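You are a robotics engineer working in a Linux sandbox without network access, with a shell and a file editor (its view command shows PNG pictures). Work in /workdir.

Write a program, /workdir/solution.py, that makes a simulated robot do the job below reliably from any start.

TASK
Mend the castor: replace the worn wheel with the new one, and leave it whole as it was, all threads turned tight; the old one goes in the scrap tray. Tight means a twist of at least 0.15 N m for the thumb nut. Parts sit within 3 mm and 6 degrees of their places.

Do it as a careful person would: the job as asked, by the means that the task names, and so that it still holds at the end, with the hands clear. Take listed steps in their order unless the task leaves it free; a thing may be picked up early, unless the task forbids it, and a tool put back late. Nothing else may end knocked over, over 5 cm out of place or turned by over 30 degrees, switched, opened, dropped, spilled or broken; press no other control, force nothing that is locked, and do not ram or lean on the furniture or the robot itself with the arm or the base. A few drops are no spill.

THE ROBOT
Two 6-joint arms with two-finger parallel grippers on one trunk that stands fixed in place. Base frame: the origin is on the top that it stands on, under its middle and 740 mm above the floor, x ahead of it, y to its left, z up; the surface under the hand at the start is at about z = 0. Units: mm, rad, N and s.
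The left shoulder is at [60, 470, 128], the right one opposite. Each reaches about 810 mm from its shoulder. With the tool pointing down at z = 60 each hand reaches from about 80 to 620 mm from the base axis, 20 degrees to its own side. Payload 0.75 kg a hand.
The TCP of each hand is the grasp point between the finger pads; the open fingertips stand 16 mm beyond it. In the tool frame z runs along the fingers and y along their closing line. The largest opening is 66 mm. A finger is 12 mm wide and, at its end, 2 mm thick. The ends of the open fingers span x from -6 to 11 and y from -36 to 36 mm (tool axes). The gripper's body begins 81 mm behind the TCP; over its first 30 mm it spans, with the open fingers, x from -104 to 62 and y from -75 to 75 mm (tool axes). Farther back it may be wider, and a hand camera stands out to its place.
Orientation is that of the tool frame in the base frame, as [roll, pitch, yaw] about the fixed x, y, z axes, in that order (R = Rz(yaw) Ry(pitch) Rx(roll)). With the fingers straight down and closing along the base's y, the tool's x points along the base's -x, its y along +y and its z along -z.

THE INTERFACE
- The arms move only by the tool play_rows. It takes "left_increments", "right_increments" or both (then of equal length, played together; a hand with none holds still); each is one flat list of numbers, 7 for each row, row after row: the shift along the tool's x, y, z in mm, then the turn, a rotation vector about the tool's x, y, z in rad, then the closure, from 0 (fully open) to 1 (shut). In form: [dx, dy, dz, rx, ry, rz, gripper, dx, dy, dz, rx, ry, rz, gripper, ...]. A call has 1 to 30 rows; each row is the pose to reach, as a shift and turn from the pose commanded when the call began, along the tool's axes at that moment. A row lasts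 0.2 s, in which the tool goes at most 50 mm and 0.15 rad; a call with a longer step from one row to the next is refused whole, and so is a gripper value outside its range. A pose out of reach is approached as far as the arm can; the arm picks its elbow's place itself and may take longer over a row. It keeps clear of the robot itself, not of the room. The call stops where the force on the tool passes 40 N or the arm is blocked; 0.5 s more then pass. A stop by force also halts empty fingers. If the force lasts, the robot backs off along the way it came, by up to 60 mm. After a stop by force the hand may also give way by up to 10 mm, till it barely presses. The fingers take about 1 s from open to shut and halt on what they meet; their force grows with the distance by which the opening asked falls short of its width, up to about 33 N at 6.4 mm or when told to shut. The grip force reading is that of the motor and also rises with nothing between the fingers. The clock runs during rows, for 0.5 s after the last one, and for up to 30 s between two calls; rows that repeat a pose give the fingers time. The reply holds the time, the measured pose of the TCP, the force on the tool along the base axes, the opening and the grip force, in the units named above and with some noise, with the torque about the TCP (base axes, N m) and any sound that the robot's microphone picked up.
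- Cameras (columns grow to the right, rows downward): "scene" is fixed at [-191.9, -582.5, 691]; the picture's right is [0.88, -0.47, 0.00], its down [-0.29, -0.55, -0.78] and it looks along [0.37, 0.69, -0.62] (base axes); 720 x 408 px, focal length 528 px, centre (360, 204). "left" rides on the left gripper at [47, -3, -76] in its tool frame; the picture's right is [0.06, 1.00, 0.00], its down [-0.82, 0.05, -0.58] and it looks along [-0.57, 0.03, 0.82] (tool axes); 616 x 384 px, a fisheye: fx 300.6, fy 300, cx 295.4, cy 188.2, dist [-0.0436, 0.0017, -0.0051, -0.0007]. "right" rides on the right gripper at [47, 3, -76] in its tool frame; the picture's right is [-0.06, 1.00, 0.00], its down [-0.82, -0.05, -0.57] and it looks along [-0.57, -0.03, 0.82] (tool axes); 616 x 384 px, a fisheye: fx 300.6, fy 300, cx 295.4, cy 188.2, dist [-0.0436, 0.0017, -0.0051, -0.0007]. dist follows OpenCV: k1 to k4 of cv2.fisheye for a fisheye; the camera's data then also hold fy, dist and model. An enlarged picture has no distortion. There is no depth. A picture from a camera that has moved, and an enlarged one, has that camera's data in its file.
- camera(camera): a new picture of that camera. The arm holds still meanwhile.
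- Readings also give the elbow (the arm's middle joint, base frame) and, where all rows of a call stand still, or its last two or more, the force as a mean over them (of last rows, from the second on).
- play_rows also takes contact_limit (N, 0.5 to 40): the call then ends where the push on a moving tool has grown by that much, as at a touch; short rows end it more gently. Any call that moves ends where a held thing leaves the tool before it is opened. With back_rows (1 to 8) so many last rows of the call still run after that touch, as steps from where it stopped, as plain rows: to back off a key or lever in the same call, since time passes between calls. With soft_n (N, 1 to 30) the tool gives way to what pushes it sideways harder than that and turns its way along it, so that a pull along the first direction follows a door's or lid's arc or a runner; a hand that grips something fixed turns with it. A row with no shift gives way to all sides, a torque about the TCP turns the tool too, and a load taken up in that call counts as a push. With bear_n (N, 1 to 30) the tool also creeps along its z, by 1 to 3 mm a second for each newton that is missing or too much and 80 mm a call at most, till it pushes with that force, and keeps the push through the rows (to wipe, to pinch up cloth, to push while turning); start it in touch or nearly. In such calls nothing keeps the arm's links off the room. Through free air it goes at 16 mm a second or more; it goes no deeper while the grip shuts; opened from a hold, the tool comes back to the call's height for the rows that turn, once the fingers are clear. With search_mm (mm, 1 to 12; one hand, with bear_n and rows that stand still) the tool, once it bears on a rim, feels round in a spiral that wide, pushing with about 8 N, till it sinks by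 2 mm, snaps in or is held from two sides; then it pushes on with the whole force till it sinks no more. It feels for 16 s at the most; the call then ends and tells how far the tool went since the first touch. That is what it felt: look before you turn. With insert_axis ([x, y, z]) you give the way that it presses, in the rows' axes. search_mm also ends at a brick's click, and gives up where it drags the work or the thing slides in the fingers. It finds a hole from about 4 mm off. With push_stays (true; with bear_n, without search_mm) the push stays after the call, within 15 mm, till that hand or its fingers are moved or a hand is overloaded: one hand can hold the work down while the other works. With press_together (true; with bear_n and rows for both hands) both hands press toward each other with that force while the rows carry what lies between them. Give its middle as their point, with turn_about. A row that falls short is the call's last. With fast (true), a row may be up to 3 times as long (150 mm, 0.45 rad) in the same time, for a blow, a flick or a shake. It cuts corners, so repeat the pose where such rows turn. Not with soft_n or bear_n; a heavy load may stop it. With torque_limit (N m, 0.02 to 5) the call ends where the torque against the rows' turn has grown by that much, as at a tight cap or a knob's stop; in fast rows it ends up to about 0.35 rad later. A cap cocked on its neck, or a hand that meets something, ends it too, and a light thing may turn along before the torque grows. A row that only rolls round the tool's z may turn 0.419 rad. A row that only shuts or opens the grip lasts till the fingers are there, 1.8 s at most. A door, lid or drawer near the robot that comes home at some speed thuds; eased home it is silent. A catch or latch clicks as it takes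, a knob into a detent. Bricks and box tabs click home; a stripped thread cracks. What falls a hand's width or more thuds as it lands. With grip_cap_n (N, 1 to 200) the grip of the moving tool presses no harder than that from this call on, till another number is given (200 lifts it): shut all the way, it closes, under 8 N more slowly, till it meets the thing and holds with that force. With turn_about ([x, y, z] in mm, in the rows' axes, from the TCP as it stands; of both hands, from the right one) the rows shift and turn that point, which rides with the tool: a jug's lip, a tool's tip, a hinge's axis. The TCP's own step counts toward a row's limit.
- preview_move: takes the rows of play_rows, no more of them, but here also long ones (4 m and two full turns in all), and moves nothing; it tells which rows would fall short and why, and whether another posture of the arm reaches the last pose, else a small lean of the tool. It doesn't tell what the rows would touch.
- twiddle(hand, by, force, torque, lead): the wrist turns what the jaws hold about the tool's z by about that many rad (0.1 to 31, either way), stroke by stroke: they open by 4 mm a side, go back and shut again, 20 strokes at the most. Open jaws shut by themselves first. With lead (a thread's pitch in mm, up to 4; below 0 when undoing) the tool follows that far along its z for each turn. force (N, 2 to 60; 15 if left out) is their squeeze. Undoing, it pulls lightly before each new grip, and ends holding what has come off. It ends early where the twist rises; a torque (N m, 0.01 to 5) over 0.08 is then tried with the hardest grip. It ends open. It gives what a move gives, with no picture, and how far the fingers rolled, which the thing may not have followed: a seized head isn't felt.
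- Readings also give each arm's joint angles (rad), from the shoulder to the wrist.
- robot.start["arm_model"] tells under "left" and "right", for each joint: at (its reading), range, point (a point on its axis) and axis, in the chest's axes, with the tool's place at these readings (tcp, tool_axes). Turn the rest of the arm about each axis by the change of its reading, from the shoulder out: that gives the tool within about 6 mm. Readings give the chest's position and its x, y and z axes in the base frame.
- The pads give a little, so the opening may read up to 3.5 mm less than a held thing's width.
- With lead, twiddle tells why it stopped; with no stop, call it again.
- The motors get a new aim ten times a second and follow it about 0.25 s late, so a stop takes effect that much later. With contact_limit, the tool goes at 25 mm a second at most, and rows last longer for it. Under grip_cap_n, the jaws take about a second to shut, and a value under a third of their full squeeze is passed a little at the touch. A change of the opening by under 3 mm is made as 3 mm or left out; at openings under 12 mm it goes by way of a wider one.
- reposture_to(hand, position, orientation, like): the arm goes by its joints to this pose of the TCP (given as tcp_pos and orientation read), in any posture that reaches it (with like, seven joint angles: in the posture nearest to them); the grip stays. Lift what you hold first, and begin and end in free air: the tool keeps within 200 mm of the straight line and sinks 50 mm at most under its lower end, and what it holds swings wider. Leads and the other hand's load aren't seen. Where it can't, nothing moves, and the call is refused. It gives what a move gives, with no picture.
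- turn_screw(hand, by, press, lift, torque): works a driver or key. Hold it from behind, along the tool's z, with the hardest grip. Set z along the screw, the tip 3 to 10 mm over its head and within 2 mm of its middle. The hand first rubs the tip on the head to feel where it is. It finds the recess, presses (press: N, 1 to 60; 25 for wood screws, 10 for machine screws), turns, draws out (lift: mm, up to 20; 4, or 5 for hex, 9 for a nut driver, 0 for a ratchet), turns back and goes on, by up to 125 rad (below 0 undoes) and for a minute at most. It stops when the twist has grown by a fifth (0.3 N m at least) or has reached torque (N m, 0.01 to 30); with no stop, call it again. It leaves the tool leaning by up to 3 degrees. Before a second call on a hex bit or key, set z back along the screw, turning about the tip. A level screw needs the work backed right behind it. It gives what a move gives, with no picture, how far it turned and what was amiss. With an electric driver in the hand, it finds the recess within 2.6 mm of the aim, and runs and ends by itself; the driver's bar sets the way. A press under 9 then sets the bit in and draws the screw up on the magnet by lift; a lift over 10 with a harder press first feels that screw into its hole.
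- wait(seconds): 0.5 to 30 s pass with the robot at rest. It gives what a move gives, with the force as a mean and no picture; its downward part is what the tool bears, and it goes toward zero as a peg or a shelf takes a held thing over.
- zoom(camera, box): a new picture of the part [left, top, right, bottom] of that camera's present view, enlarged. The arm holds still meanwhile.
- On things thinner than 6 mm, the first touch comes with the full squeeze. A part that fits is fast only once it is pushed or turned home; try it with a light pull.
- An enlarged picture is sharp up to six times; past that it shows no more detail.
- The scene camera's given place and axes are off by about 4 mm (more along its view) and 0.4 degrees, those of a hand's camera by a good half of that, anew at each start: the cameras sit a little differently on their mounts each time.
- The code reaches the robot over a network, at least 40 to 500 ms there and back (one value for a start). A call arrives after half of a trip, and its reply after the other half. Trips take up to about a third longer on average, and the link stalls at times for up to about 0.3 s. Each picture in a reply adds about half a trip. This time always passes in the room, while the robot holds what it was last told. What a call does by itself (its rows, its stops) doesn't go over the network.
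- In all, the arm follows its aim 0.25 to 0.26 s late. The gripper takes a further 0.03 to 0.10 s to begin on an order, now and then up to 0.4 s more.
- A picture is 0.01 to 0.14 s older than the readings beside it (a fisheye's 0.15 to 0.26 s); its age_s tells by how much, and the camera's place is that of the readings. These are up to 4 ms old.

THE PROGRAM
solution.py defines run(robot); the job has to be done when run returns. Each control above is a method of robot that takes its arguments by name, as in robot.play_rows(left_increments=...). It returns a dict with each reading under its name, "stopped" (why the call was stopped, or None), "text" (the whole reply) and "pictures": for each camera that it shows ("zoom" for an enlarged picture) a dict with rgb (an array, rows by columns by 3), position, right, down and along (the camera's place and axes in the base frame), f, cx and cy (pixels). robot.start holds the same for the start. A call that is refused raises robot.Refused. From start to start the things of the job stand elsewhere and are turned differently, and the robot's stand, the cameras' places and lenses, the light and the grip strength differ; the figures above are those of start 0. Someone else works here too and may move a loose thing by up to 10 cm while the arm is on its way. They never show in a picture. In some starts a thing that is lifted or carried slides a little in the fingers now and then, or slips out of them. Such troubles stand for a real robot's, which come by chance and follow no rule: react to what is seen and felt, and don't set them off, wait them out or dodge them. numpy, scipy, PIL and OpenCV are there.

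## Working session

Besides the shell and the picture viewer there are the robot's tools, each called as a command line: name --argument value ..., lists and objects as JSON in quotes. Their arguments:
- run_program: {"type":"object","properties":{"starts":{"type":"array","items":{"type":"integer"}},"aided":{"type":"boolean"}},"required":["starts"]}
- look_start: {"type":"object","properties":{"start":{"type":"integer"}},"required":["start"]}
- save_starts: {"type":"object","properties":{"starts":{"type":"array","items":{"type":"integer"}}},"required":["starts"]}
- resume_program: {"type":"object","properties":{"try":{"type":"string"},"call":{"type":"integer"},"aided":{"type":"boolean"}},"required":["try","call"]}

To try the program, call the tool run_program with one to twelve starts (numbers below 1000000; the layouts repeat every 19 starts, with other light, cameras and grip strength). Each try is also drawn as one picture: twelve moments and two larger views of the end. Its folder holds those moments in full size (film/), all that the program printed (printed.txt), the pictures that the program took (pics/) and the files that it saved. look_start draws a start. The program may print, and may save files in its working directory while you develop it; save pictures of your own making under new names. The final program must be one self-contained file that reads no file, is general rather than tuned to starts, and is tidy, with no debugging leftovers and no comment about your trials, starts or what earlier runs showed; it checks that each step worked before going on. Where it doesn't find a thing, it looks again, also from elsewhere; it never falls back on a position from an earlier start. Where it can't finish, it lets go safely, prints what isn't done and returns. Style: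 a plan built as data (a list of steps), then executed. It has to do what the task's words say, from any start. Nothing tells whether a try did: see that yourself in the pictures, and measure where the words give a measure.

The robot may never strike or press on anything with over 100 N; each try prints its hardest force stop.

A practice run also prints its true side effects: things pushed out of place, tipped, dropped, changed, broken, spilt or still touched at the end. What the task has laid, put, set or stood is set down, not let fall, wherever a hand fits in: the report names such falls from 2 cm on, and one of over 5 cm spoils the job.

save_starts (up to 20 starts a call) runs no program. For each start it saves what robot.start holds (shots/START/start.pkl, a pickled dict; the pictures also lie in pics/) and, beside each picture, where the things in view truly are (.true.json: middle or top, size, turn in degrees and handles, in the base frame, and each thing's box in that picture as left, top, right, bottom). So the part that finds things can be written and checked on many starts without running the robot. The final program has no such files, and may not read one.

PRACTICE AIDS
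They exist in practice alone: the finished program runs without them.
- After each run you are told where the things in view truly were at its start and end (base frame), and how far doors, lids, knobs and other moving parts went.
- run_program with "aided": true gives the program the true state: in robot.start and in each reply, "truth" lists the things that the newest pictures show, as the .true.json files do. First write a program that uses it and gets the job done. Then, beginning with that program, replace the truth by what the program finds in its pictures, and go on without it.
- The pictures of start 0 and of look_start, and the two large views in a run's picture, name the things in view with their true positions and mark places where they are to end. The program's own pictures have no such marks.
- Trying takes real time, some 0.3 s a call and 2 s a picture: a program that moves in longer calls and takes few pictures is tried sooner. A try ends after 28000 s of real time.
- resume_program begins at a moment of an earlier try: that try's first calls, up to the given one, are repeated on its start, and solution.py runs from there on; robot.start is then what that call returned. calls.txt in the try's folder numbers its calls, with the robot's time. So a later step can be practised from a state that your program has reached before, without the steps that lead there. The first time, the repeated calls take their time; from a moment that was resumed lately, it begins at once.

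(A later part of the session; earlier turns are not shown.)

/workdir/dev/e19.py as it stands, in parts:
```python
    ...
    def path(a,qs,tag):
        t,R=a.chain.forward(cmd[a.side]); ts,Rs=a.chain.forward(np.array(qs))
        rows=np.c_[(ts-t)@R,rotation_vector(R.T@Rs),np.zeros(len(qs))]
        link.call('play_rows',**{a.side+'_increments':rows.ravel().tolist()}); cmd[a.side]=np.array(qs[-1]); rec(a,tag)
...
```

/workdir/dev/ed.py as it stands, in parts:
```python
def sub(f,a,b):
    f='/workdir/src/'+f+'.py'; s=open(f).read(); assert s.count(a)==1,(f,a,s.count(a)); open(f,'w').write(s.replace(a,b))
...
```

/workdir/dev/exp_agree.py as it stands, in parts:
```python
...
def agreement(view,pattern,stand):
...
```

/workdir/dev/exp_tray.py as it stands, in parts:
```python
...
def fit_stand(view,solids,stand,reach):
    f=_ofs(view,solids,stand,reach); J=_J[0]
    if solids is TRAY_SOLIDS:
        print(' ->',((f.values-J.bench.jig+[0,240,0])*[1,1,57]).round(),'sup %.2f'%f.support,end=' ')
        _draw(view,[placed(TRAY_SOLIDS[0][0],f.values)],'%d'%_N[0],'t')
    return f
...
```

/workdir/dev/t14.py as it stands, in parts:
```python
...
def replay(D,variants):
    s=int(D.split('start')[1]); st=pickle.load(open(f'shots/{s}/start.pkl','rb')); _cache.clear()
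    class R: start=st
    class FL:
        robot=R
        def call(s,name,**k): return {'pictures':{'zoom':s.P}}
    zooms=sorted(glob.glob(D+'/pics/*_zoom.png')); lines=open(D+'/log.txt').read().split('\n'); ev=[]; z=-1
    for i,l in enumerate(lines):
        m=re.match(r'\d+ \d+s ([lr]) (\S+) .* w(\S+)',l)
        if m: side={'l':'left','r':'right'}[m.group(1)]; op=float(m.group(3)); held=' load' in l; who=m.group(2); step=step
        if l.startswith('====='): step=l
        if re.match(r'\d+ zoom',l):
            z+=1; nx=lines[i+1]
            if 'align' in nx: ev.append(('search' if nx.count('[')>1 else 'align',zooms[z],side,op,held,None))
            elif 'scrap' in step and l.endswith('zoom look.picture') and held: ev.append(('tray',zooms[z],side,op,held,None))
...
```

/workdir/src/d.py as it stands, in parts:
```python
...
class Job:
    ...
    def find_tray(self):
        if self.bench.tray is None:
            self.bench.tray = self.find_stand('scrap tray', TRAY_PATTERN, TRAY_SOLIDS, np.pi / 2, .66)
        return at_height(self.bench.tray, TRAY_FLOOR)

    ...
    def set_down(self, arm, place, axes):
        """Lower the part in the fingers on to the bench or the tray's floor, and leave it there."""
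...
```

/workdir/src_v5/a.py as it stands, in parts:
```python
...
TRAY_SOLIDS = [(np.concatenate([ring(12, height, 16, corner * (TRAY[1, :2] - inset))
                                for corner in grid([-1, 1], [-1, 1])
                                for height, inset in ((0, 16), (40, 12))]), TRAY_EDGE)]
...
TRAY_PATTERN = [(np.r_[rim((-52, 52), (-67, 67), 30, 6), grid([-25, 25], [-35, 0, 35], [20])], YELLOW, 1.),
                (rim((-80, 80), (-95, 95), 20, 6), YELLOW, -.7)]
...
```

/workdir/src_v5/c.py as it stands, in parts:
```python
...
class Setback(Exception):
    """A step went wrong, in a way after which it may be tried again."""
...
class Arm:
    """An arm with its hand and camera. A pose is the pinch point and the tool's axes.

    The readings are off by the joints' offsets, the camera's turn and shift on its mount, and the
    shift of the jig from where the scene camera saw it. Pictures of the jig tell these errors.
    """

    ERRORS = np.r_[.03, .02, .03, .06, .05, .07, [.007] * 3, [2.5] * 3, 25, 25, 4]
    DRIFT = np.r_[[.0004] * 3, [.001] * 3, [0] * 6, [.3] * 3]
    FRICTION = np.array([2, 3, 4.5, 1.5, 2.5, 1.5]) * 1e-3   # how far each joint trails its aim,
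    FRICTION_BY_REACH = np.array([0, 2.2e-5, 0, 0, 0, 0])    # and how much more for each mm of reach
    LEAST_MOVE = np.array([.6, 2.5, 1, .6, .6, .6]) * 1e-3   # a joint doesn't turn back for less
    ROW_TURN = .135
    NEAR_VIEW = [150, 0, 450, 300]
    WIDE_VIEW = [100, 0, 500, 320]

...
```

```bash
cd /workdir && sed -n 1,400p src/d.py
```

```text
# ---------------------------------------------------------------------------- the bench

TRAVEL_HEIGHT = 135.     # of the pinch point; clears the castor and the tray
REST_HEIGHT = 300.       # clears the leaflet as well
YAWS = np.arange(-21, 21) * .15
LEANS = (0, .15, .3, .45, .6)
# The leans at which a part is taken, and by how much it is then tilted, to make it tip over.
SIDE_TIPS = [(sign * lean, -sign * turn) for sign in (1, -1) for lean, turn in ((.55, 1.1), (.3, 1.), (.1, .85))]
UPSIDE_DOWN_TIPS = [(.7, -1.4), (-.7, 1.4)]
FREE_SPOT = None         # stands for any free place on the bench


@dataclass
class Grasp:
    arm: Arm
    place: np.ndarray
    lean: float
    yaw: float
    cost: float

    @property
    def axes(self):
        return attitude(self.yaw, self.lean)


class Bench:
    """Where things are, and how a hand can get at them."""

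    def __init__(self):
        self.jig = self.tray = self.leaflet = None
        self.places = {}         # where each part was last
        self.lies = {}           # each part as it lay there
        self.unsure = set()      # the parts that may have left that place
        self.blocked = []        # the spots where a hand has met something
        self.missed = []         # the grasps that have not worked

    def axle(self, height):
        return at_height(self.jig, height)

    def on_axle(self, place):
        return apart(place, self.jig) < 8

    def in_tray(self, place):
        return self.tray is not None and (abs(seen_from(place, self.tray)[:2]) < TRAY[1, :2] - 8).all()

    def on_plate(self, place):
        return box_distance(seen_from(at_height(place, 1), self.jig), *PLATE) < 0

    def clearance(self, points, place=None, parts=True):
        """The distance of points from all things but those at or under the given place."""
        own = seen_from(points, self.jig)
        posts = ROBOT_POSTS + [(self.jig, 29, NEW_WHEEL.seat), (self.jig, 4, AXLE_TOP)]
        posts += [(bolt, 6, 10) for bolt in placed(np.c_[BOLTS, np.zeros(len(BOLTS))], self.jig)]
        posts += [(where, part.radius, where[2] + part.height)
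                  for part, where in self.places.items() if parts and part not in self.unsure]
        distances = [post_distance(points, *post) for post in posts
                     if place is None or apart(post[0], place) > 10]
        distances += [box_distance(own, *PILLAR), box_distance(own, *STEM),
                      leaflet_distance(points, self.leaflet)]
        if self.tray is not None:
            distances.append(tray_distance(points, self.tray, place is not None and self.in_tray(place)))
        if place is None or not self.on_plate(place):
            distances.append(box_distance(own, *PLATE))
        return np.min(distances, 0)

    def room(self, arm, part, place, axes):
        """For each attitude of the hand: the mm that it has to spare, in reach and clearance, at a part."""
        pinch = pinch_for(part, place, axes)
        above = np.maximum(pinch, [-np.inf, -np.inf, TRAVEL_HEIGHT])
        return np.min([arm.solve(pinch, axes)[1], arm.solve(above, axes)[1],
                       self.clearance(hand_points(part.opening, pinch, axes), place).min(-1)], 0)

    def grasp(self, arm, part, place, lean, wanted=12, yaws=YAWS, also=()):
        """The best yaw for a part at a place. Its cost is infinite where the hand has no room.

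        It needs room at the lean from which it looks at the part too, and at those given in also.
        """
        room = np.min([self.room(arm, part, place, attitude(yaws, each))
                       for each in {lean, max(lean, 0), *also}], 0)
        costs = np.where(room < 0, np.inf, 25 * abs(lean) + 2 * abs(yaws) + 2 * np.maximum(0, wanted - room))
        for missed in self.missed:
            if missed.arm is arm and length(missed.place - place) < 10:
                costs += 15 * (abs(wrapped(yaws - missed.yaw)) < .5)
        return Grasp(arm, place, lean, yaws[costs.argmin()], costs.min())

    def parking(self, arm, part, lean, also=()):
        """The grasp that lays a part on a free spot near the jig."""
        spots = self.axle(0) + grid(np.arange(-200, 251, 25), np.arange(-350, 351, 25), [0])
        gaps = [self.clearance(spots + 3 * UP)]
        gaps += [apart(spots, place) - other.radius - 20 for other, place in self.places.items() if other != part]
        gaps += [apart(spots, place) - 60 for place in self.blocked]
        gap = np.min(gaps, 0) - part.radius
        costs = .1 * apart(spots, self.jig) + np.maximum(0, 40 - gap)
        axes = attitude(np.arange(-3, 3, .3), lean)
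        reach = arm.solve(spots[:, None] + 20 * UP, axes)[1].max(1)
        usable = np.nonzero((spots[:, 0] > 70) & (gap > 15) & (reach > 5))[0]
        best = Grasp(arm, None, lean, 0, np.inf)
        for index in usable[np.argsort(costs[usable])]:
            if costs[index] + 25 * abs(lean) > best.cost:
                break
            grasp = self.grasp(arm, part, spots[index], lean, wanted=20, also=also)
            grasp.cost += costs[index]
            best = min(best, grasp, key=lambda option: option.cost)
        return best

    def tipping(self, arms, part, place):
        """Grasps that take a part which is not upright and lay it down so that it tips a quarter turn.

        Where there is no room for that, they only bring it to a spot that has room.
        """
        tips = SIDE_TIPS if part.on_side else UPSIDE_DOWN_TIPS
        options = []
        for arm in arms:
            for lean, turn in tips + [(lean, 0) for lean in LEANS]:
                along = wrapped(np.arctan2(part.top[1], part.top[0]) + np.pi * np.array([turn > 0]))
                take = self.grasp(arm, part, place, lean, yaws=along if part.on_side and turn else YAWS)
                options.append((take.cost + 40 * abs(lean + turn) + 200 * (turn == 0), take, turn))
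        for cost, take, turn in sorted(options, key=lambda option: option[0]):
            if cost < np.inf:
                if turn:
                    next_leans = () if part.on_side else (take.lean,)
                else:
                    next_leans = (tips[0][0], -tips[0][0])
                lay = self.parking(take.arm, part, take.lean + turn, also=next_leans)
                if lay.cost < np.inf:
                    return take, lay
        raise Setback(f'no hand has room to turn the {part.name} over')

    def strokes(self, arm, lean):
        """The widest range of yaws through which this hand can turn the nut."""
        yaws = np.arange(-62, 63) * .08
        good = self.room(arm, NUT, self.axle(NUT.seat), attitude(yaws, lean)) > 3
        runs = [run for run in np.split(yaws[good], np.nonzero(np.diff(yaws[good]) > .1)[0] + 1) if len(run)]
        if not runs:
            return 0., 0.
        run = max(runs, key=lambda run: min(np.ptp(run), 4.4) - .01 * abs(run).min())
        half = min(np.ptp(run), 4.4) / 2
        middle = np.clip(0, run[0] + half, run[-1] - half)
        return middle - half, middle + half

    def note(self, view, part, place):
        """Note where and how a part lies. Only the cap shows which of its faces is up."""
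        if part == CAP and not part.on_side:
            part = CAP.facing(-UP if shows_hollow(view, place) else UP)
        self.places[part], self.lies[part] = place, part
        self.unsure.discard(part)

    def sight(self, view, part):
        """Seek a part all over a picture. Returns whether it shows."""
        def in_view(place):
            return ((WORK_AREA[0] < place[:2]).all() and (place[:2] < WORK_AREA[1]).all()
                    and leaflet_distance(np.linspace(view.position, place, 100), self.leaflet).min() > 0)

        def free(place):
            """Only the dark parts can be mistaken for others, or for their shadows."""
            return in_view(place) and self.clearance(place + UP * 12, parts=part.colour is DARK) > part.radius / 3

        supports = [(0, lambda place: free(place) and not self.on_plate(place) and not self.in_tray(place)),
                    (TRAY_FLOOR, self.in_tray),
                    (PLATE[1, 2], lambda place: free(place) and self.on_plate(place))]
        supports += [(height, lambda place: apart(place, self.jig) < WORN_WHEEL.radius)
                     for height in {part.seat, part.seat + 8, SPACER.seat, AXLE_TOP}]
        self.unsure.add(part)
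        expected = np.array(self.lies.get(part, part).top)
        flat = part.facing(UP if expected[2] > -.1 else -UP)
        fits = [(fit, lying) for fit, lying in sightings(view, flat, supports)
                if fit.support > (.8 if lying.on_side else .72)]
        if fits:
            fit, lying = max(fits, key=lambda pair: pair[0].support + .04 * expected @ pair[1].top)
            self.note(view, lying, fit.values[:3])
        return bool(fits)


def agreement(view, pattern, stand):
    """The share of a pattern's points in view that show what they should."""
    right = []
    for points, colour, weight in pattern:
        pixels = view.project(placed(points, stand))
        right += list((looked_up(view.mask(colour), pixels[view.shows(pixels)]) > .5) == (weight > 0))
    return np.mean(right) if right else 1.


# ---------------------------------------------------------------------------- the job

class Job:
    """The steps of the job. Each checks its result and can be taken up again after a setback."""

    TIGHT = .3           # the twist that the nut is given: twice what it must have

    def __init__(self, robot):
        self.link = Link(robot)
        self.arms = [Arm(self.link, side) for side in ('left', 'right')]
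        self.bench = Bench()
        self.busy = list(self.arms)      # the arms that are not at rest
        self.working = []                # the arms that reach the castor
        self.nut_height = NUT.seat       # as counted from its turns
        self.taken = set()               # the parts that were taken up and have not been set down since

    @property
    def carrying(self):
        return [arm.held for arm in self.arms if arm.held]

    # ---- getting about

    def rest(self, arm):
        if arm in self.busy:
            point = np.array([230., 380. * np.sign(arm.chain.shoulder[1]), REST_HEIGHT])
            self.cross(arm, point, attitude(0, 0))
            self.busy.remove(arm)

    def cross(self, arm, point, axes):
        """Go to a pose by the lowest way that keeps clear of the leaflet."""
        leaflet = self.bench.leaflet

        def room(route):
            points, turns = arm.pose_at(route, arm.errors)
            hands = hand_points(arm.opening, points, turns)
            clearance = np.inf if leaflet is None else leaflet_distance(hands, leaflet).min()
            return min(20, clearance, arm.solve(points, turns)[1].min() + 20)

        heights = [REST_HEIGHT] if leaflet is None else np.linspace(TRAVEL_HEIGHT, REST_HEIGHT, 4)
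        routes = [arm.route(point, axes, height, level) for level in (True, False) for height in heights]
        arm.follow(max(routes, key=lambda route: round(room(route) / 4)))

    def hover(self, arm, place, axes, height=TRAVEL_HEIGHT):
        """Bring a hand over a place, with the other one out of the way."""
        for other in self.arms:
            if other is not arm:
                self.rest(other)
        self.busy = [arm]
        self.cross(arm, at_height(place, height), axes)

    def lift(self, arm):
        point, _ = arm.pose
        if point[2] < TRAVEL_HEIGHT - 8:
            arm.glide(at_height(point, TRAVEL_HEIGHT), step=6 if arm.held else 12)

    def choose(self, part, places, arms=None, leans=LEANS, wanted=12):
        """The grasp at the first place, by a hand and at a lean that suit all the places."""
        best, least = None, np.inf
        for lean in leans:
            for arm in arms or self.working:
                grasps, cost = [], 5 * (arm not in self.busy)
                for place in places:
                    if cost < least:
                        grasps.append(self.bench.parking(arm, part, lean) if place is FREE_SPOT
                                      else self.bench.grasp(arm, part, place, lean, wanted))
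                        cost += grasps[-1].cost
                if cost < least:
                    best, least = grasps[0], cost
        if best is None:
            raise Setback(f'no hand has room for the {part.name}')
        return best

    # ---- finding things

    def scene(self):
        return View(self.link.call('camera', camera='scene')['pictures']['scene'])

    def lookouts(self):
        """Pictures of the bench from one place after another."""
        yield self.scene()
        for arm in self.arms:
            self.rest(arm)
        scene = self.scene()
        yield scene
        size = np.array(scene.open.shape[::-1])
        for pixel in scene.project(grid([110, 300], [0, 260, -260], [0])):
            corner = np.int32(np.clip(pixel - size / 5, 0, size * .6))
            box = np.r_[corner, corner + size * .4].astype(int).tolist()
            yield View(self.link.call('zoom', camera='scene', box=box)['pictures']['zoom'])
        for across in (70, 280):
            for arm in self.arms:
                side = np.sign(arm.chain.shoulder[1])
                point = np.array([250., across * side, REST_HEIGHT])
                for yaw in side * np.array([1.4, 0, -1.5, -3.]):
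                    if not arm.held and arm.solve(point, attitude(yaw, 0))[1] > 0:
                        self.hover(arm, point, attitude(yaw, 0), REST_HEIGHT)
                        yield arm.look(Arm.WIDE_VIEW)
                yield self.scene()

    def find_stand(self, name, pattern, solids, turn, least):
        for view in self.lookouts():
            stand, score = best_stand([view], pattern, [*WORK_AREA[0], -turn], [*WORK_AREA[1], turn])
            if score > least:
                return fit_stand(view, solids, stand, 12).values
        raise Setback(f'the {name} is nowhere to be seen')

    def find_tray(self):
        if self.bench.tray is None:
            self.bench.tray = self.find_stand('scrap tray', TRAY_PATTERN, TRAY_SOLIDS, np.pi / 2, .66)
        return at_height(self.bench.tray, TRAY_FLOOR)

    def find_leaflet(self):
        """The arms may hide much of it, so pictures from the same place are taken together."""
        jig = self.bench.jig
        views = [View(self.link.robot.start['pictures']['scene'])]
        for view in self.lookouts():
            views.append(view)
            together = [each for each in views if length(each.position - view.position) < 1]
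            for each in together:
                each.hide(placed(np.r_[grid(*PLATE.T), ring(30, 105)], jig))
                each.hide(placed(grid(*TRAY.T), self.bench.tray), margin=3)
            stand, score = best_stand(together, LEAFLET_PATTERN, [*(jig[:2] + [90, -250]), -.7],
                                      [*(jig[:2] + [330, 350]), .7])
            if score > max(.42, .66 - .03 * len(views)):
                return stand
        raise Setback('the leaflet is nowhere to be seen')

    def find(self, part):
        """The place of a part; it is sought first if it may have moved."""
        bench = self.bench
        if part in bench.unsure and not any(bench.sight(view, part) for view in self.near_and_far()):
            if part.colour is not DARK or not bench.on_axle(bench.places[part]):
                raise Setback(f'the {part.name} is nowhere to be seen')
            bench.unsure.discard(part)       # it doesn't show on the dark castor; the fingers will tell
        return bench.places[part]

    def near_and_far(self):
        for arm in self.busy:
            yield arm.look(Arm.WIDE_VIEW)
        yield from self.lookouts()

    def confirm(self, arm, part, place, within):
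        """Check in a picture that the part is at a place, and note just where."""
        view = arm.look(jig=self.bench.jig if self.bench.on_axle(place) else None)
        fit = fit_part(view, part, place, (3, 3, 3 if self.bench.on_axle(place) else 1.5))
        if fit.support > .6:
            self.bench.note(view, part, fit.values[:3])
        elif not self.bench.sight(view, part):
            raise Setback(f'the {part.name} is not in view')
        if np.dot(self.bench.lies[part].top, part.top) < .9:
            raise Setback(f'the {part.name} does not lie as it was expected to')
        if length(self.bench.places[part] - place) > within:
            raise Setback(f'the {part.name} is not where it was expected')
        return self.bench.places[part]

    # ---- handling parts

    def fetch(self, part, *targets):
        """Have the part upright in a hand that can also bring it to the targets. Returns that arm."""
        for arm in self.arms:
            if arm.held is part:
                return arm
            if arm.held:
                self.put_aside(arm)
        for _ in range(5):
            place = self.find(part)
            lying = self.bench.lies.get(part, part)
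            if lying.top[2] > .9:
                return self.pick_up(part, self.choose(part, [place, *targets]))
            self.tip_over(lying, place)
        raise Setback(f'the {part.name} does not come to stand upright')

    def pick_up(self, part, grasp):
        arm, place, on_axle = grasp.arm, grasp.place, self.bench.on_axle(grasp.place)
        axes = attitude(grasp.yaw, max(grasp.lean, 0))
        over = UP * (part.tall - part.tips)
        self.bench.missed.append(grasp)
        self.hover(arm, place, axes)
        arm.open(part.opening)
        for gap in (None, 14):
            if gap:
                arm.settle(pinch_for(part, place, axes) + over + gap * UP, axes, 16, 1.5)
            if on_axle:
                arm.look(jig=self.bench.jig)
            else:
                place = self.confirm(arm, part, place, within=15)
        pinch = pinch_for(part, place, grasp.axes)
        arm.settle(pinch + over + 6 * UP, grasp.axes, within=1.5)
        arm.settle(pinch, grasp.axes, step=4, within=1.)
        arm.shut()
        self.bench.unsure.add(part)
        if not arm.grips(part):
            raise Setback(f'the fingers have not got the {part.name}')
        self.bench.missed.clear()
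        self.take_hold(arm, part, place, grasp.lean)
        return arm

    def tip_over(self, part, place):
        """Bring a part that is upside down on to its side, or one that is on its side upright."""
        take, lay = self.bench.tipping(self.working, part, place)
        arm = self.pick_up(part, take)
        turn = lay.axes @ take.axes.T
        points = (part.outline + take.axes @ arm.hold) @ turn.T
        arm.lean, arm.hold = lay.lean, lay.axes.T @ at_height(points.mean(0), points[:, 2].min())
        self.bench.lies[part] = part.facing(turn @ part.top)
        self.hover(arm, lay.place, lay.axes)
        self.touch_down(arm, lay.place, lay.axes)
        arm.open(part.opening)
        self.lift(arm)
        self.hover(arm, lay.place, self.choose(part, [lay.place], [arm]).axes)

    def take_hold(self, arm, part, place, lean):
        point, axes = arm.pose
        arm.held, arm.lean, arm.hold = part, lean, axes.T @ (place - point) * [1, 0, 1]
        self.bench.unsure.add(part)
        self.taken.add(part)
```

```bash
cd /workdir && sed -n 400,764p src/d.py
```

```text
        self.taken.add(part)
        self.lift(arm)

    def may_stay(self, part):
        """Whether a part may be left where it lies. After a slip a hand goes for it once, wherever it fell."""
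        slipped = part in self.taken and part not in self.carrying
        if slipped:
            self.taken.discard(part)
        return not (slipped or self.carrying)

    def check_hold(self, arm, view):
        """See how the part sits in the fingers now."""
        part, (point, axes) = arm.held, arm.pose
        yaw = arm.yaw(0)
        hinge = about(UP, yaw)[:, 1]
        fit = fit_part(view, part, arm.load, (2.5, .8, 3), yaw, hinge, turn=.04)
        if fit.support > .3:
            middle = UP * part.tall / 2
            arm.hold = axes.T @ (fit.values[:3] + middle - about(hinge, fit.values[3]) @ middle - point)

    def bring(self, arm, place, axes):
        """The pinch point that brings the part in the fingers to a place."""
        return place - axes @ arm.hold

    def touch_down(self, arm, place, axes):
        point = self.bring(arm, place, axes)
        self.bench.places[arm.held] = place
        arm.glide(point + 48 * UP, axes, step=14)
        arm.glide(point - 4 * UP, axes, step=5, touching=True, contact_limit=14)

    def set_down(self, arm, place, axes):
        """Lower the part in the fingers on to the bench or the tray's floor, and leave it there."""
        part = arm.held
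        self.touch_down(arm, place, axes)
        if arm.load[2] > place[2] + 5:
            self.bench.blocked.append(place)
            raise Setback(f'something is in the way of the {part.name}')
        self.let_go(arm, place, within=15)

    def let_go(self, arm, place, within):
        part = arm.held
        arm.open(part.opening)
        self.taken.discard(part)
        self.lift(arm)
        self.confirm(arm, part, place, within)

    def put_aside(self, arm):
        self.lift(arm)
        grasp = self.choose(arm.held, [FREE_SPOT], [arm], [arm.lean])
        self.hover(arm, grasp.place, grasp.axes)
        self.check_hold(arm, arm.look())
        self.set_down(arm, grasp.place, grasp.axes)

    def centre(self, arm, axes, height, within=.5):
        """See how the part sits in the fingers and bring it in line with the axle, at a height."""
        self.check_hold(arm, arm.look(jig=self.bench.jig))
        arm.settle(self.bring(arm, self.bench.axle(height), axes), axes, step=5, within=within)

    def lower(self, arm, depth):
        """Lower the part in the fingers to a height, and feel for the way where it catches."""
        while arm.load[2] > depth + 1.5:
            height = max(arm.load[2] - 9, depth - 2)
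            arm.glide(self.bring(arm, self.bench.axle(height), arm.pose[1]), step=3, touching=True)
            reached = arm.load[2]
            if reached > max(height + 3.5, depth + 1.5):
                arm.feel_in()
                if arm.load[2] > reached - 1.5:
                    return

    def slide_on(self, arm, axes, depth):
        """Bring the part in the fingers down the axle to a height. Returns whether it got there.

        The axle guides the other parts, but the cap has play and is kept in the middle by sight.
        """
        jig, is_cap = self.bench.jig, arm.held is CAP
        self.centre(arm, axes, AXLE_TOP + 11, within=1.5)
        for height in (NUT.seat + 4, CAP.seat + 5) if is_cap else (AXLE_TOP + 4,):
            self.centre(arm, axes, height)
        for _ in range(3):
            self.lower(arm, depth)
            for _ in range(3):
                if is_cap and apart(arm.load, jig) > .8:
                    arm.trim(self.bring(arm, self.bench.axle(depth), arm.pose[1]))
            self.check_hold(arm, arm.look(jig=jig))
            if arm.load[2] < depth + 2.3 and apart(arm.load, jig) < (1.6 if is_cap else 3):
                return True
            self.centre(arm, axes, arm.load[2] + 4)
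        return False

    # ---- turning the nut

    def meets_thread(self, arm):
        """Whether the nut in the fingers stays up on its thread when it is pushed down lightly."""
        arm.glide(self.bring(arm, self.bench.axle(NUT.seat - 1), arm.pose[1]), step=3, touching=True)
        self.check_hold(arm, arm.look(jig=self.bench.jig))
        return arm.load[2] > (NUT.seat + THREAD_TOP) / 2 - .5

    def nut_turner(self, then_aside):
        """The hand, the lean and the range of yaws that turn the nut best."""
        options = [(arm, lean, self.bench.strokes(arm, lean)) for arm in self.working for lean in LEANS]
        options.sort(key=lambda option: 3 * option[1] - np.ptp(option[2]) - .2 * (option[0] in self.busy))
        for arm, lean, yaws in options:
            if np.ptp(yaws) > .6 and not (then_aside and self.bench.parking(arm, NUT, lean).cost > 80):
                return arm, lean, yaws
        raise Setback('no hand has room to turn the nut')

    def nut_pinch(self, lean):
        return pinch_for(NUT, self.bench.axle(min(self.nut_height, THREAD_TOP)), attitude(0, lean))

    def grip_nut(self, arm, yaw, lean):
        arm.settle(self.nut_pinch(lean), attitude(yaw, lean), step=5, within=1.)
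        arm.shut()
        if not arm.grips(NUT):
            self.bench.unsure.add(NUT)
            raise Setback('the fingers have not got the nut')

    def work_nut(self, arm, lean, yaws, **options):
        """Turn the nut stroke by stroke from the first yaw to the second, for ten turns at the most.

        After each stroke, still holding the nut, yield where it was gripped and whether it stopped the hand.
        """
        self.hover(arm, self.bench.jig, attitude(yaws[0], lean))
        arm.open(NUT.opening)
        self.confirm(arm, NUT, self.bench.axle(min(self.nut_height, THREAD_TOP)), within=8)
        rise = (yaws[1] - yaws[0]) * PITCH / (2 * np.pi)
        for _ in range(int(10 * PITCH / abs(rise))):
            self.grip_nut(arm, yaws[0], lean)
            gripped = at_height(self.bench.jig, arm.pose[0][2])
            stopped = arm.twist(gripped, gripped + UP * (rise - 1), yaws, lean, **options)
            share = (arm.yaw(np.mean(yaws)) - yaws[0]) / (yaws[1] - yaws[0])
            self.nut_height = max(self.nut_height + share * rise, NUT.seat)
            yield gripped, stopped
            if arm.pose[0][2] > gripped[2] + 2 or arm.pushing and self.nut_height > THREAD_TOP - PITCH:
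                arm.glide(gripped - 2 * UP, step=5)
            self.swing_back(arm, yaws, lean)

    def swing_back(self, arm, yaws, lean):
        point = self.nut_pinch(lean)
        arm.open(NUT.opening)
        arm.twist(point, point, (arm.yaw(np.mean(yaws)), yaws[0]), lean)

    def nip_up(self, arm, yaws, lean):
        """Grip the nut anew and turn it on in small steps. Returns the greatest twist that it took."""
        self.swing_back(arm, yaws, lean)
        friction = abs(arm.wrist_twist)
        self.grip_nut(arm, yaws[0], lean)
        greatest = 0
        for yaw in np.arange(yaws[0] - .1, max(yaws[1], yaws[0] - 1.6), -.1):
            arm.follow([arm.solve(self.nut_pinch(lean), attitude(yaw, lean))[0]], touching=True)
            greatest = max(greatest, (arm.wrist_twist - friction) / np.cos(lean))
            if greatest > self.TIGHT:
                break
        return greatest

    # ---- the steps

    def survey(self):
        """Find the things, then learn from the jig where each hand truly is."""
        bench = self.bench
        for arm in self.arms:
            self.rest(arm)
        bench.jig = self.find_stand('jig', JIG_PATTERN, JIG_SOLIDS, np.pi, 1.)
        self.find_tray()
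        bench.leaflet = self.find_leaflet()
        bench.places = {part: bench.axle(part.seat) for part in (CAP, NUT, SPACER, WORN_WHEEL)}
        bench.unsure = {NEW_WHEEL}
        self.find(NEW_WHEEL)
        self.working = [arm for arm in self.arms
                        if any(bench.grasp(arm, CAP, bench.axle(175), lean).cost < np.inf for lean in LEANS)]
        for arm in self.working:
            axes = self.choose(CAP, [bench.axle(175)], [arm], wanted=30).axes
            for height in (185, 165):
                self.hover(arm, bench.jig, axes, height)
                arm.look(jig=bench.jig, search=True)
            self.hover(arm, bench.jig, axes)
            self.confirm(arm, CAP, bench.axle(CAP.seat), within=5)
        bench.places[CAP] = bench.axle(CAP.seat)

    def measure_tray(self):
        """See from above just where the tray stands, as the robot may hide much of it from the side."""
        bench, above = self.bench, at_height(self.find_tray(), 200)
        grasp = self.choose(CAP, [above], leans=LEANS[2:], wanted=30)
        self.hover(grasp.arm, above, grasp.axes, above[2])
        view = grasp.arm.look(Arm.WIDE_VIEW)
        middle, span = at_height(above, 0), np.array([96, 96, np.pi / 2])
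        stand, score = best_stand([view], TRAY_PATTERN, middle - span, middle + span)
        bench.tray = fit_stand(view, TRAY_SOLIDS, stand, 12).values if score > .66 else None
        if bench.tray is None:
            raise Setback('the scrap tray is not where it seemed to be')

    def take_off(self, part):
        """Take a part off the axle and lay it on the bench."""
        if part in self.carrying or self.bench.on_axle(self.find(part)):
            self.put_aside(self.fetch(part, FREE_SPOT))

    def undo_nut(self):
        """Turn the nut till a light pull takes it off the axle. Ends with it in the fingers."""
        if self.carrying or not self.bench.on_axle(self.find(NUT)):
            return
        arm, lean, yaws = self.nut_turner(then_aside=True)
        for gripped, _ in self.work_nut(arm, lean, yaws):
            if self.nut_height > THREAD_TOP - PITCH / 2 or arm.pose[0][2] > gripped[2] + 3:
                arm.glide(gripped + 10 * UP, step=3, touching=True)
                risen = arm.pose[0][2] - gripped[2]
                if not arm.grips(NUT):
                    raise Setback('the fingers have slid off the nut')
                if risen > 5.5:
                    return self.take_hold(arm, NUT, self.bench.axle(THREAD_TOP + risen), lean)
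        raise Setback('the nut does not come off')

    def scrap(self, part):
        """Lay a part in the scrap tray."""
        bench = self.bench
        place = self.find_tray()
        if self.may_stay(part) and bench.in_tray(self.find(part)):
            return
        arm = self.fetch(part, place)
        axes = self.choose(part, [place], [arm], [arm.lean], wanted=25).axes
        self.hover(arm, place, axes)
        view = arm.look(Arm.WIDE_VIEW)
        self.check_hold(arm, view)
        view.hide(part.outline + arm.load, margin=6)
        arm.hide_fingers(view)
        if agreement(view, TRAY_PATTERN, bench.tray) < .85:
            bench.tray = None
            raise Setback('the tray is not where it was')
        self.set_down(arm, place, axes)

    def fit(self, part):
        """Slide a part on to the axle: the nut as far as its thread, the others to their seats."""
        bench = self.bench
        seat = bench.axle(THREAD_TOP if part is NUT else part.seat)
        within = 6 if part in (NUT, CAP) else 2.3
        if self.may_stay(part) and length(self.find(part) - seat) < within:
            return
        arm = self.fetch(part, seat)
        axes = self.choose(part, [seat], [arm], [arm.lean]).axes
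        self.hover(arm, seat, axes)
        self.link.sounds.clear()
        if not self.slide_on(arm, axes, seat[2]):
            self.put_aside(arm)
            raise Setback(f'the {part.name} does not go on the axle')
        if part is NUT and not self.meets_thread(arm):
            self.put_aside(arm)
            bench.lies[NUT] = NUT.facing(-UP)
            raise Setback('the thumb nut misses the thread, as it does when upside down')
        bench.places[part] = seat
        if part is NUT:
            self.nut_height = THREAD_TOP
        self.let_go(arm, seat, within)

    def tighten_nut(self):
        """Run the nut down its thread and turn it tight."""
        if not self.bench.on_axle(self.find(NUT)):
            self.fit(NUT)
        arm, lean, yaws = self.nut_turner(then_aside=False)
        for _, stopped in self.work_nut(arm, lean, yaws[::-1], torque_limit=.13):
            twist = self.nip_up(arm, yaws[::-1], lean) if stopped else 0
            if twist > .8 * self.TIGHT:
                break
        else:
            self.bench.unsure.add(NUT)
            self.lift(arm)
            self.take_off(NUT)
            raise Setback('the nut has not taken to the thread')
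        arm.open(NUT.opening)
        self.lift(arm)
        if self.nut_height > NUT.seat + 2.5:
            raise Setback('the nut binds before it is down')
        self.confirm(arm, NUT, self.bench.axle(NUT.seat), within=8)
        print(f'The thumb nut has taken a twist of {twist:.2f} N m')

    def press_cap(self):
        """Press on the cap with the fingertips till it has snapped home."""
        self.fit(CAP)
        seat = self.bench.axle(CAP.seat)
        grasp = self.choose(CAP, [seat])
        arm, axes = grasp.arm, grasp.axes
        self.hover(arm, seat, axes)
        arm.look(jig=self.bench.jig)
        arm.open(13)
        point = seat + UP * (CAP.height + tips_below(axes))
        arm.settle(point + 8 * UP, axes, within=1.2)
        for depth in range(0, 26, 5):
            arm.follow([arm.solve(point - depth * UP, axes)[0]], touching=True)
            if depth >= 15 and self.link.heard('snap') or arm.read('wrist_force')[2] > 25:
                break
        self.lift(arm)
        arm.open(WIDEST)
        self.confirm(arm, CAP, seat, within=6)
        if not self.link.heard('snap'):
            self.fetch(CAP, seat)
            raise Setback('the cap does not snap home')

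    def withdraw(self):
        for arm in self.arms:
            self.rest(arm)

    # ---- after a setback

    def recover(self):
        """Bring the hands up, and let go of whatever is not meant to be carried."""
        for arm in self.busy:
            if not arm.held and arm.closure == 1:
                arm.open(min(WIDEST, arm.opening + 16))
            self.lift(arm)

    def give_up(self):
        """Lay down what is held and take the hands away."""
        self.recover()
        for arm in self.arms:
            if arm.held:
                self.put_aside(arm)
        self.withdraw()


# ---------------------------------------------------------------------------- the plan

@dataclass(frozen=True)
class Step:
    title: str
    action: Callable
    arguments: tuple = ()
    tries: int = 8


PLAN = [
    Step('find the things', Job.survey, tries=3),
    Step('see just where the scrap tray stands', Job.measure_tray, tries=3),
    Step('take off the cap', Job.take_off, (CAP,)),
    Step('undo the thumb nut', Job.undo_nut),
    Step('lay the thumb nut aside', Job.take_off, (NUT,)),
    Step('take off the spacer', Job.take_off, (SPACER,)),
    Step('put the worn wheel in the scrap tray', Job.scrap, (WORN_WHEEL,)),
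    Step('fit the new wheel', Job.fit, (NEW_WHEEL,)),
    Step('fit the spacer', Job.fit, (SPACER,)),
    Step('put the thumb nut on the axle', Job.fit, (NUT,)),
    Step('turn the thumb nut tight', Job.tighten_nut),
    Step('put the cap on', Job.fit, (CAP,)),
    Step('press the cap home', Job.press_cap),
    Step('take the hands clear', Job.withdraw),
]


def attempt(job, step):
    """Try a step till it works. Returns whether it did."""
    for tried in range(step.tries):
        try:
            if tried:
                job.recover()
            step.action(job, *step.arguments)
            return True
        except (Setback, job.link.robot.Refused, ValueError, cv2.error) as setback:
            print(f'Setback ({step.title}): {setback}')
    return False


def run(robot):
    job = Job(robot)
    for index, step in enumerate(PLAN):
        if not attempt(job, step):
            attempt(job, Step('let go', Job.give_up, tries=3))
            print('Not done: ' + '; '.join(left.title for left in PLAN[index:]))
            return
        print(f'Done: {step.title}')
```

```bash
cd /workdir && sed -i 's/(\\S+) \.\* w(\\S+)/(\\S+) .*? T\\S+ w([\\d.]+)/' dev/t14.py && sed -n 17p dev/t14.py && ls runs | tail -40 && head -30 runs/053_start*/log.txt | cut -c1-220 | head -40; nproc
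```

```text
        if m: side={'l':'left','r':'right'}[m.group(1)]; op=float(m.group(3)); held=' load' in l; who=m.group(2); step=step
049_start313
049_start333
049_start338
049_start355
049_start368
049_start373
049_start378
049_start398
050_start307
050_start309
050_start311
050_start312
050_start316
050_start320
051_start500
051_start501
051_start502
051_start503
051_start504
051_start505
051_start506
051_start507
051_start508
051_start509
051_start510
051_start511
052_start512
052_start513
052_start514
052_start515
052_start516
052_start517
052_start518
052_start519
052_start520
052_start521
052_start522
052_start523
053_start516
053_start519
==> runs/053_start516/log.txt <==
===== find the things real 0 s
1 4s l rest.cross n19 [228.8 381.3 301.7] y-0.00 t0.7 F[ 4 -2  3] T0.07 w65.9
2 8s r rest.cross n16 [ 229.8 -381.2  299.7] y-0.00 t0.4 F[3 3 2] T-0.06 w65.9
3 camera find_stand.lookouts.scene
4 camera find_tray.find_stand.lookouts.scene
5 camera find_leaflet.lookouts.scene
6 camera find.near_and_far.lookouts.scene
     fit new wheel from [-30.1 153.9   0. ] to [-29.7 153.5  -0. ] tilt 0.3 sup 1.00 [((-28), (152), 0, 0)]
     sight new wheel [-29.7 153.5  -0. ] top [0. 0. 1.]
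7 16s l hover.cross n21 [  0.2   0.2 174.1] y1.49 t7.1 F[-4 10 -3] T0.01 w65.9
8 zoom look.picture
     align [ 5.2 -1.5 -4.2] sup 0.66 [ 0.3  0.2  0.4 -1.4  1.6 -2.1 -0.1 -0.2  0.1] [-3.5  1.5 -0.5  5.4 -8.9  0.2]
9 18s l hover.cross n6 [  1.9  -0.2 167.9] y1.51 t8.9 F[  4 -11   3] T-0.04 w65.9
10 zoom look.picture
     align [-0.1 -0.1 -0.2] sup 0.64 [ 0.3  0.2  0.4 -1.4  1.6 -2.1 -0.1 -0.2  0.1] [-3.6  1.2 -0.8  5.4 -8.9  0.2]
11 20s l hover.cross n7 [ -0.1  -0.2 133.8] y1.50 t8.9 F[ 2 -3  4] T-0.01 w65.9
12 zoom confirm.look.picture
     align [ 0.3 -0.6  0.4] sup 0.57
     fit cap from [ 0.  0. 75.] to [-0.  -0.1 74.8] tilt 0.3 sup 1.00 [((0), (0), 75, 0)]
13 26s l hover.rest.cross n21 [-11.9 409.3 300.5] y-0.00 t1.4 F[ 2 -2  4] T-0.01 w65.9
14 30s r hover.cross n19 [  0.2   0.7 179.5] y-0.00 t0.9 F[-3 -9 -2] T0.01 w65.9
15 zoom look.picture
     align [-2.2 -4.8 -1.2] sup 0.82 [ 0.3  0.1  0.1  1.4 -0.6 -3.4 -0.1 -0.1 -0.1] [ 0.   1.5 -1.8  4.5 -9.5 -0.3]
16 32s r hover.cross n6 [  0.3   0.1 162.7] y0.00 t0.2 F[1 3 3] T-0.02 w65.9
17 zoom look.picture
     align [-0.3  0.   0.1] sup 0.82 [ 0.3  0.1  0.1  1.5 -0.6 -3.5 -0.2 -0.1 -0. ] [-0.3  1.5 -1.7  4.5 -9.5 -0.3]
18 35s r hover.cross n6 [ -0.1   0.3 137.9] y0.00 t0.2 F[-1  0  1] T0.00 w65.9
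19 zoom confirm.look.picture
     align [0.1 0.1 0.1] sup 0.79
     fit cap from [ 0.  0. 75.] to [-0.1  0.  74.9] tilt 0.3 sup 1.00 [((0), (0), 75, 0)]

==> runs/053_start519/log.txt <==
===== find the things real 0 s
1 4s l rest.cross n16 [229.1 380.4 299.1] y-0.00 t0.4 F[ 2 -1  2] T0.01 w66.0
2 8s r rest.cross n19 [ 226.8 -381.6  300.3] y-0.00 t0.8 F[4 3 4] T-0.02 w66.0
3 camera find_stand.lookouts.scene
4 camera find_tray.find_stand.lookouts.scene
5 camera find_leaflet.lookouts.scene
6 camera find.near_and_far.lookouts.scene
2
```

```bash
cd /workdir && sed -i 's/^    zooms=sorted/    step=""; zooms=sorted/' dev/t14.py && (K=0 N=2 timeout 560 python3 dev/t14.py 'pass' 'Arm.ERRORS[0]=.012' 'Arm.ERRORS[0]=.006' > /tmp/k0.txt 2>&1 & K=1 N=2 timeout 560 python3 dev/t14.py 'pass' 'Arm.ERRORS[0]=.012' 'Arm.ERRORS[0]=.006' > /tmp/k1.txt 2>&1; wait); cat /tmp/k0.txt /tmp/k1.txt | cut -c1-250
```

```text
040_start119 d0 1.0 in 0.33 tr [-3.6  1.   0.7] pt 4 | d0 0.8 in 0.35 tr [-0.6  0.7  0.7] pt 3 | d0 0.4 in 0.36 tr [0.6 0.5 0.7] pt 2
040_start121 d0 2.1 in 0.38 tr [0.1 0.7 0.9] pt 2 | d0 1.9 in 0.40 tr [0.9 0.7 0.9] pt 1 | d0 1.5 in 0.46 tr [1.5 0.7 0.9] pt 5
040_start123 d0 1.1 in 0.52 tr [-0.7 -2.5  0.9] pt 3 | d0 0.8 in 0.51 tr [-1.3 -2.5  0.8] pt 4 | d0 0.5 in 0.51 tr [-2.2 -2.5  0.9] pt 5
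040_start125 d0 0.6 in 0.27 tr [1.8 0.6 1. ] pt 2 | d0 0.2 in 0.27 tr [2.8 0.6 1. ] pt 3 | d0 0.1 in 0.27 tr [3.3 0.6 1. ] pt 3
040_start127 d0 1.1 in 0.43 tr [ 1.8 -0.7  0.8] pt 6 | d0 0.9 in 0.44 tr [ 3.1 -0.7  0.8] pt 5 | d0 0.7 in 0.45 tr [ 4.  -0.7  0.8] pt 5
040_start129 d0 0.7 in 0.47 tr [6.  0.8 1. ] pt 6 | d0 0.2 in 0.47 tr [8.3 0.8 1. ] pt 8 | d0 0.1 in 0.47 tr [8.8 0.8 1. ] pt 9
041_start131 d0 0.8 in 0.44 tr [ 2.1 -4.3  1. ] pt 2 | d0 0.2 in 0.43 tr [-0.3 -4.3  1. ] pt 2 | d0 0.1 in 0.43 tr [-0.5 -4.3  1. ] pt 3
041_start135 d0 0.7 in 0.32 tr [ 2.8 -7.7  0.7] pt 3 | d0 0.4 in 0.32 tr [ 1.6 -7.9  0.7] pt 3 | d0 0.2 in 0.33 tr [ 0.3 -8.1  0.7] pt 2
043_start205 d0 1.2 in 0.40 tr [6.1 0.5 1. ] pt 6 | d0 0.6 in 0.41 tr [8.5 0.6 1. ] pt 9 | d0 0.2 in 0.42 tr [9.2 0.6 1. ] pt 9
053_start516 d0 2.8 in 0.54 tr [12.9 -1.1  1. ] pt 12 | d0 0.3 in 0.52 tr [ 2.2 -1.3  1. ] pt 2 | d0 0.1 in 0.52 tr [ 1.7 -1.3  1. ] pt 2
040_start120 d0 1.4 in 0.39 tr [-0.4 -0.5  0.8] pt 2 | d0 1.1 in 0.40 tr [ 0.3 -0.4  0.8] pt 2 | d0 0.7 in 0.41 tr [ 0.8 -0.4  0.8] pt 3
040_start122 d0 0.7 in 0.42 tr [-0.4 -0.3  1. ] pt 1 | d0 0.4 in 0.42 tr [-1.7 -0.3  1. ] pt 2 | d0 0.2 in 0.42 tr [-2.  -0.4  1. ] pt 2
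040_start124 d0 1.1 in 0.40 tr [-5.2 -2.8  0.7] pt 6 | d0 0.8 in 0.39 tr [-6.2 -2.8  0.7] pt 7 | d0 0.4 in 0.39 tr [-6.4 -2.8  0.7] pt 7
040_start126 d0 1.0 in 0.45 tr [3.2 0.6 0.7] pt 3 | d0 0.3 in 0.46 tr [1.5 0.6 0.7] pt 3 | d0 0.1 in 0.46 tr [0.6 0.6 0.7] pt 3
040_start128 d0 0.4 in 0.34 tr [-1.1 -1.9  0.7] pt 3 | d0 0.2 in 0.35 tr [-1.8 -2.   0.7] pt 4 | d0 0.1 in 0.35 tr [-2.3 -2.1  0.7] pt 4
040_start130 d0 1.9 in 0.43 tr [0.5 0.5 0.8] pt 3 | d0 1.3 in 0.46 tr [1.8 0.5 0.8] pt 4 | d0 0.7 in 0.48 tr [2.7 0.4 0.8] pt 5
041_start132 d0 0.8 in 0.43 tr [-2.5  0.4  1. ] pt 4 | d0 0.6 in 0.44 tr [0.5 0.4 1. ] pt 4 | d0 0.4 in 0.44 tr [0.7 0.5 1. ] pt 4
041_start136 d0 0.3 in 0.37 tr [ 2.  -5.3  1. ] pt 2 | d0 0.1 in 0.37 tr [ 2.1 -5.3  1. ] pt 2 | d0 0.0 in 0.37 tr [ 2.1 -5.3  1. ] pt 2
043_start208 d0 3.1 in 0.68 tr [12.2 -0.1  1. ] pt 15 | d0 0.3 in 0.65 tr [-0.1 -0.4  1. ] pt 3 | d0 0.1 in 0.66 tr [-0.1 -0.4  1. ] pt 3
053_start519 d0 1.1 in 0.31 tr [ 0.  -0.1  0.9] pt 3 | d0 0.7 in 0.31 tr [ 1.6 -0.   0.9] pt 5 | d0 0.3 in 0.31 tr [2.8 0.  0.9] pt 7
```

```bash
cd /workdir && cat dev/ed.py && cat dev/exp_tray.py && python3 - <<'E'
import sys; sys.path.insert(0,'dev')
from ed import *
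sub('c','ERRORS = np.r_[.03, .02,','ERRORS = np.r_[.012, .02,')
sub('d','''        if agreement(view, TRAY_PATTERN, bench.tray) < .85:
            bench.tray = None
            raise Setback('the tray is not where it was')
        self.set_down(arm, place, axes)
''','''        bench.tray = fit_stand(view, TRAY_SOLIDS, bench.tray, 30).values
        if agreement(view, TRAY_PATTERN, bench.tray) < .8:
            bench.tray = None
            raise Setback('the tray is not where it was')
        self.set_down(arm, self.find_tray(), axes)
''')
E
diff -r src src_v5
```

```text
def sub(f,a,b):
    f='/workdir/src/'+f+'.py'; s=open(f).read(); assert s.count(a)==1,(f,a,s.count(a)); open(f,'w').write(s.replace(a,b))
def between(f,a,b,new):
    f='/workdir/src/'+f+'.py'; s=open(f).read(); assert s.count(a)==1,(f,a,s.count(a)); i=s.index(a); j=s.index(b,i); open(f,'w').write(s[:i]+new+s[j:])

_ofs=fit_stand; _obs=best_stand
def best_stand(views,pattern,low,high):
    r=_obs(views,pattern,low,high)
    if pattern is TRAY_PATTERN or pattern is LEAFLET_PATTERN: print('  ','tray' if pattern is TRAY_PATTERN else 'leaf','%.2f'%r[1],end='')
    return r
def fit_stand(view,solids,stand,reach):
    f=_ofs(view,solids,stand,reach); J=_J[0]
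    if solids is TRAY_SOLIDS:
        print(' ->',((f.values-J.bench.jig+[0,240,0])*[1,1,57]).round(),'sup %.2f'%f.support,end=' ')
        _draw(view,[placed(TRAY_SOLIDS[0][0],f.values)],'%d'%_N[0],'t')
    return f
PLAN[:]=PLAN[:2]+PLAN[-1:]
diff -r src/c.py src_v5/c.py
88c88
<     ERRORS = np.r_[.012, .02, .03, .06, .05, .07, [.007] * 3, [2.5] * 3, 25, 25, 4]
---
>     ERRORS = np.r_[.03, .02, .03, .06, .05, .07, [.007] * 3, [2.5] * 3, 25, 25, 4]
diff -r src/d.py src_v5/d.py
623,624c623
<         bench.tray = fit_stand(view, TRAY_SOLIDS, bench.tray, 30).values
<         if agreement(view, TRAY_PATTERN, bench.tray) < .8:
---
>         if agreement(view, TRAY_PATTERN, bench.tray) < .85:
627c626
<         self.set_down(arm, self.find_tray(), axes)
---
>         self.set_down(arm, place, axes)
```

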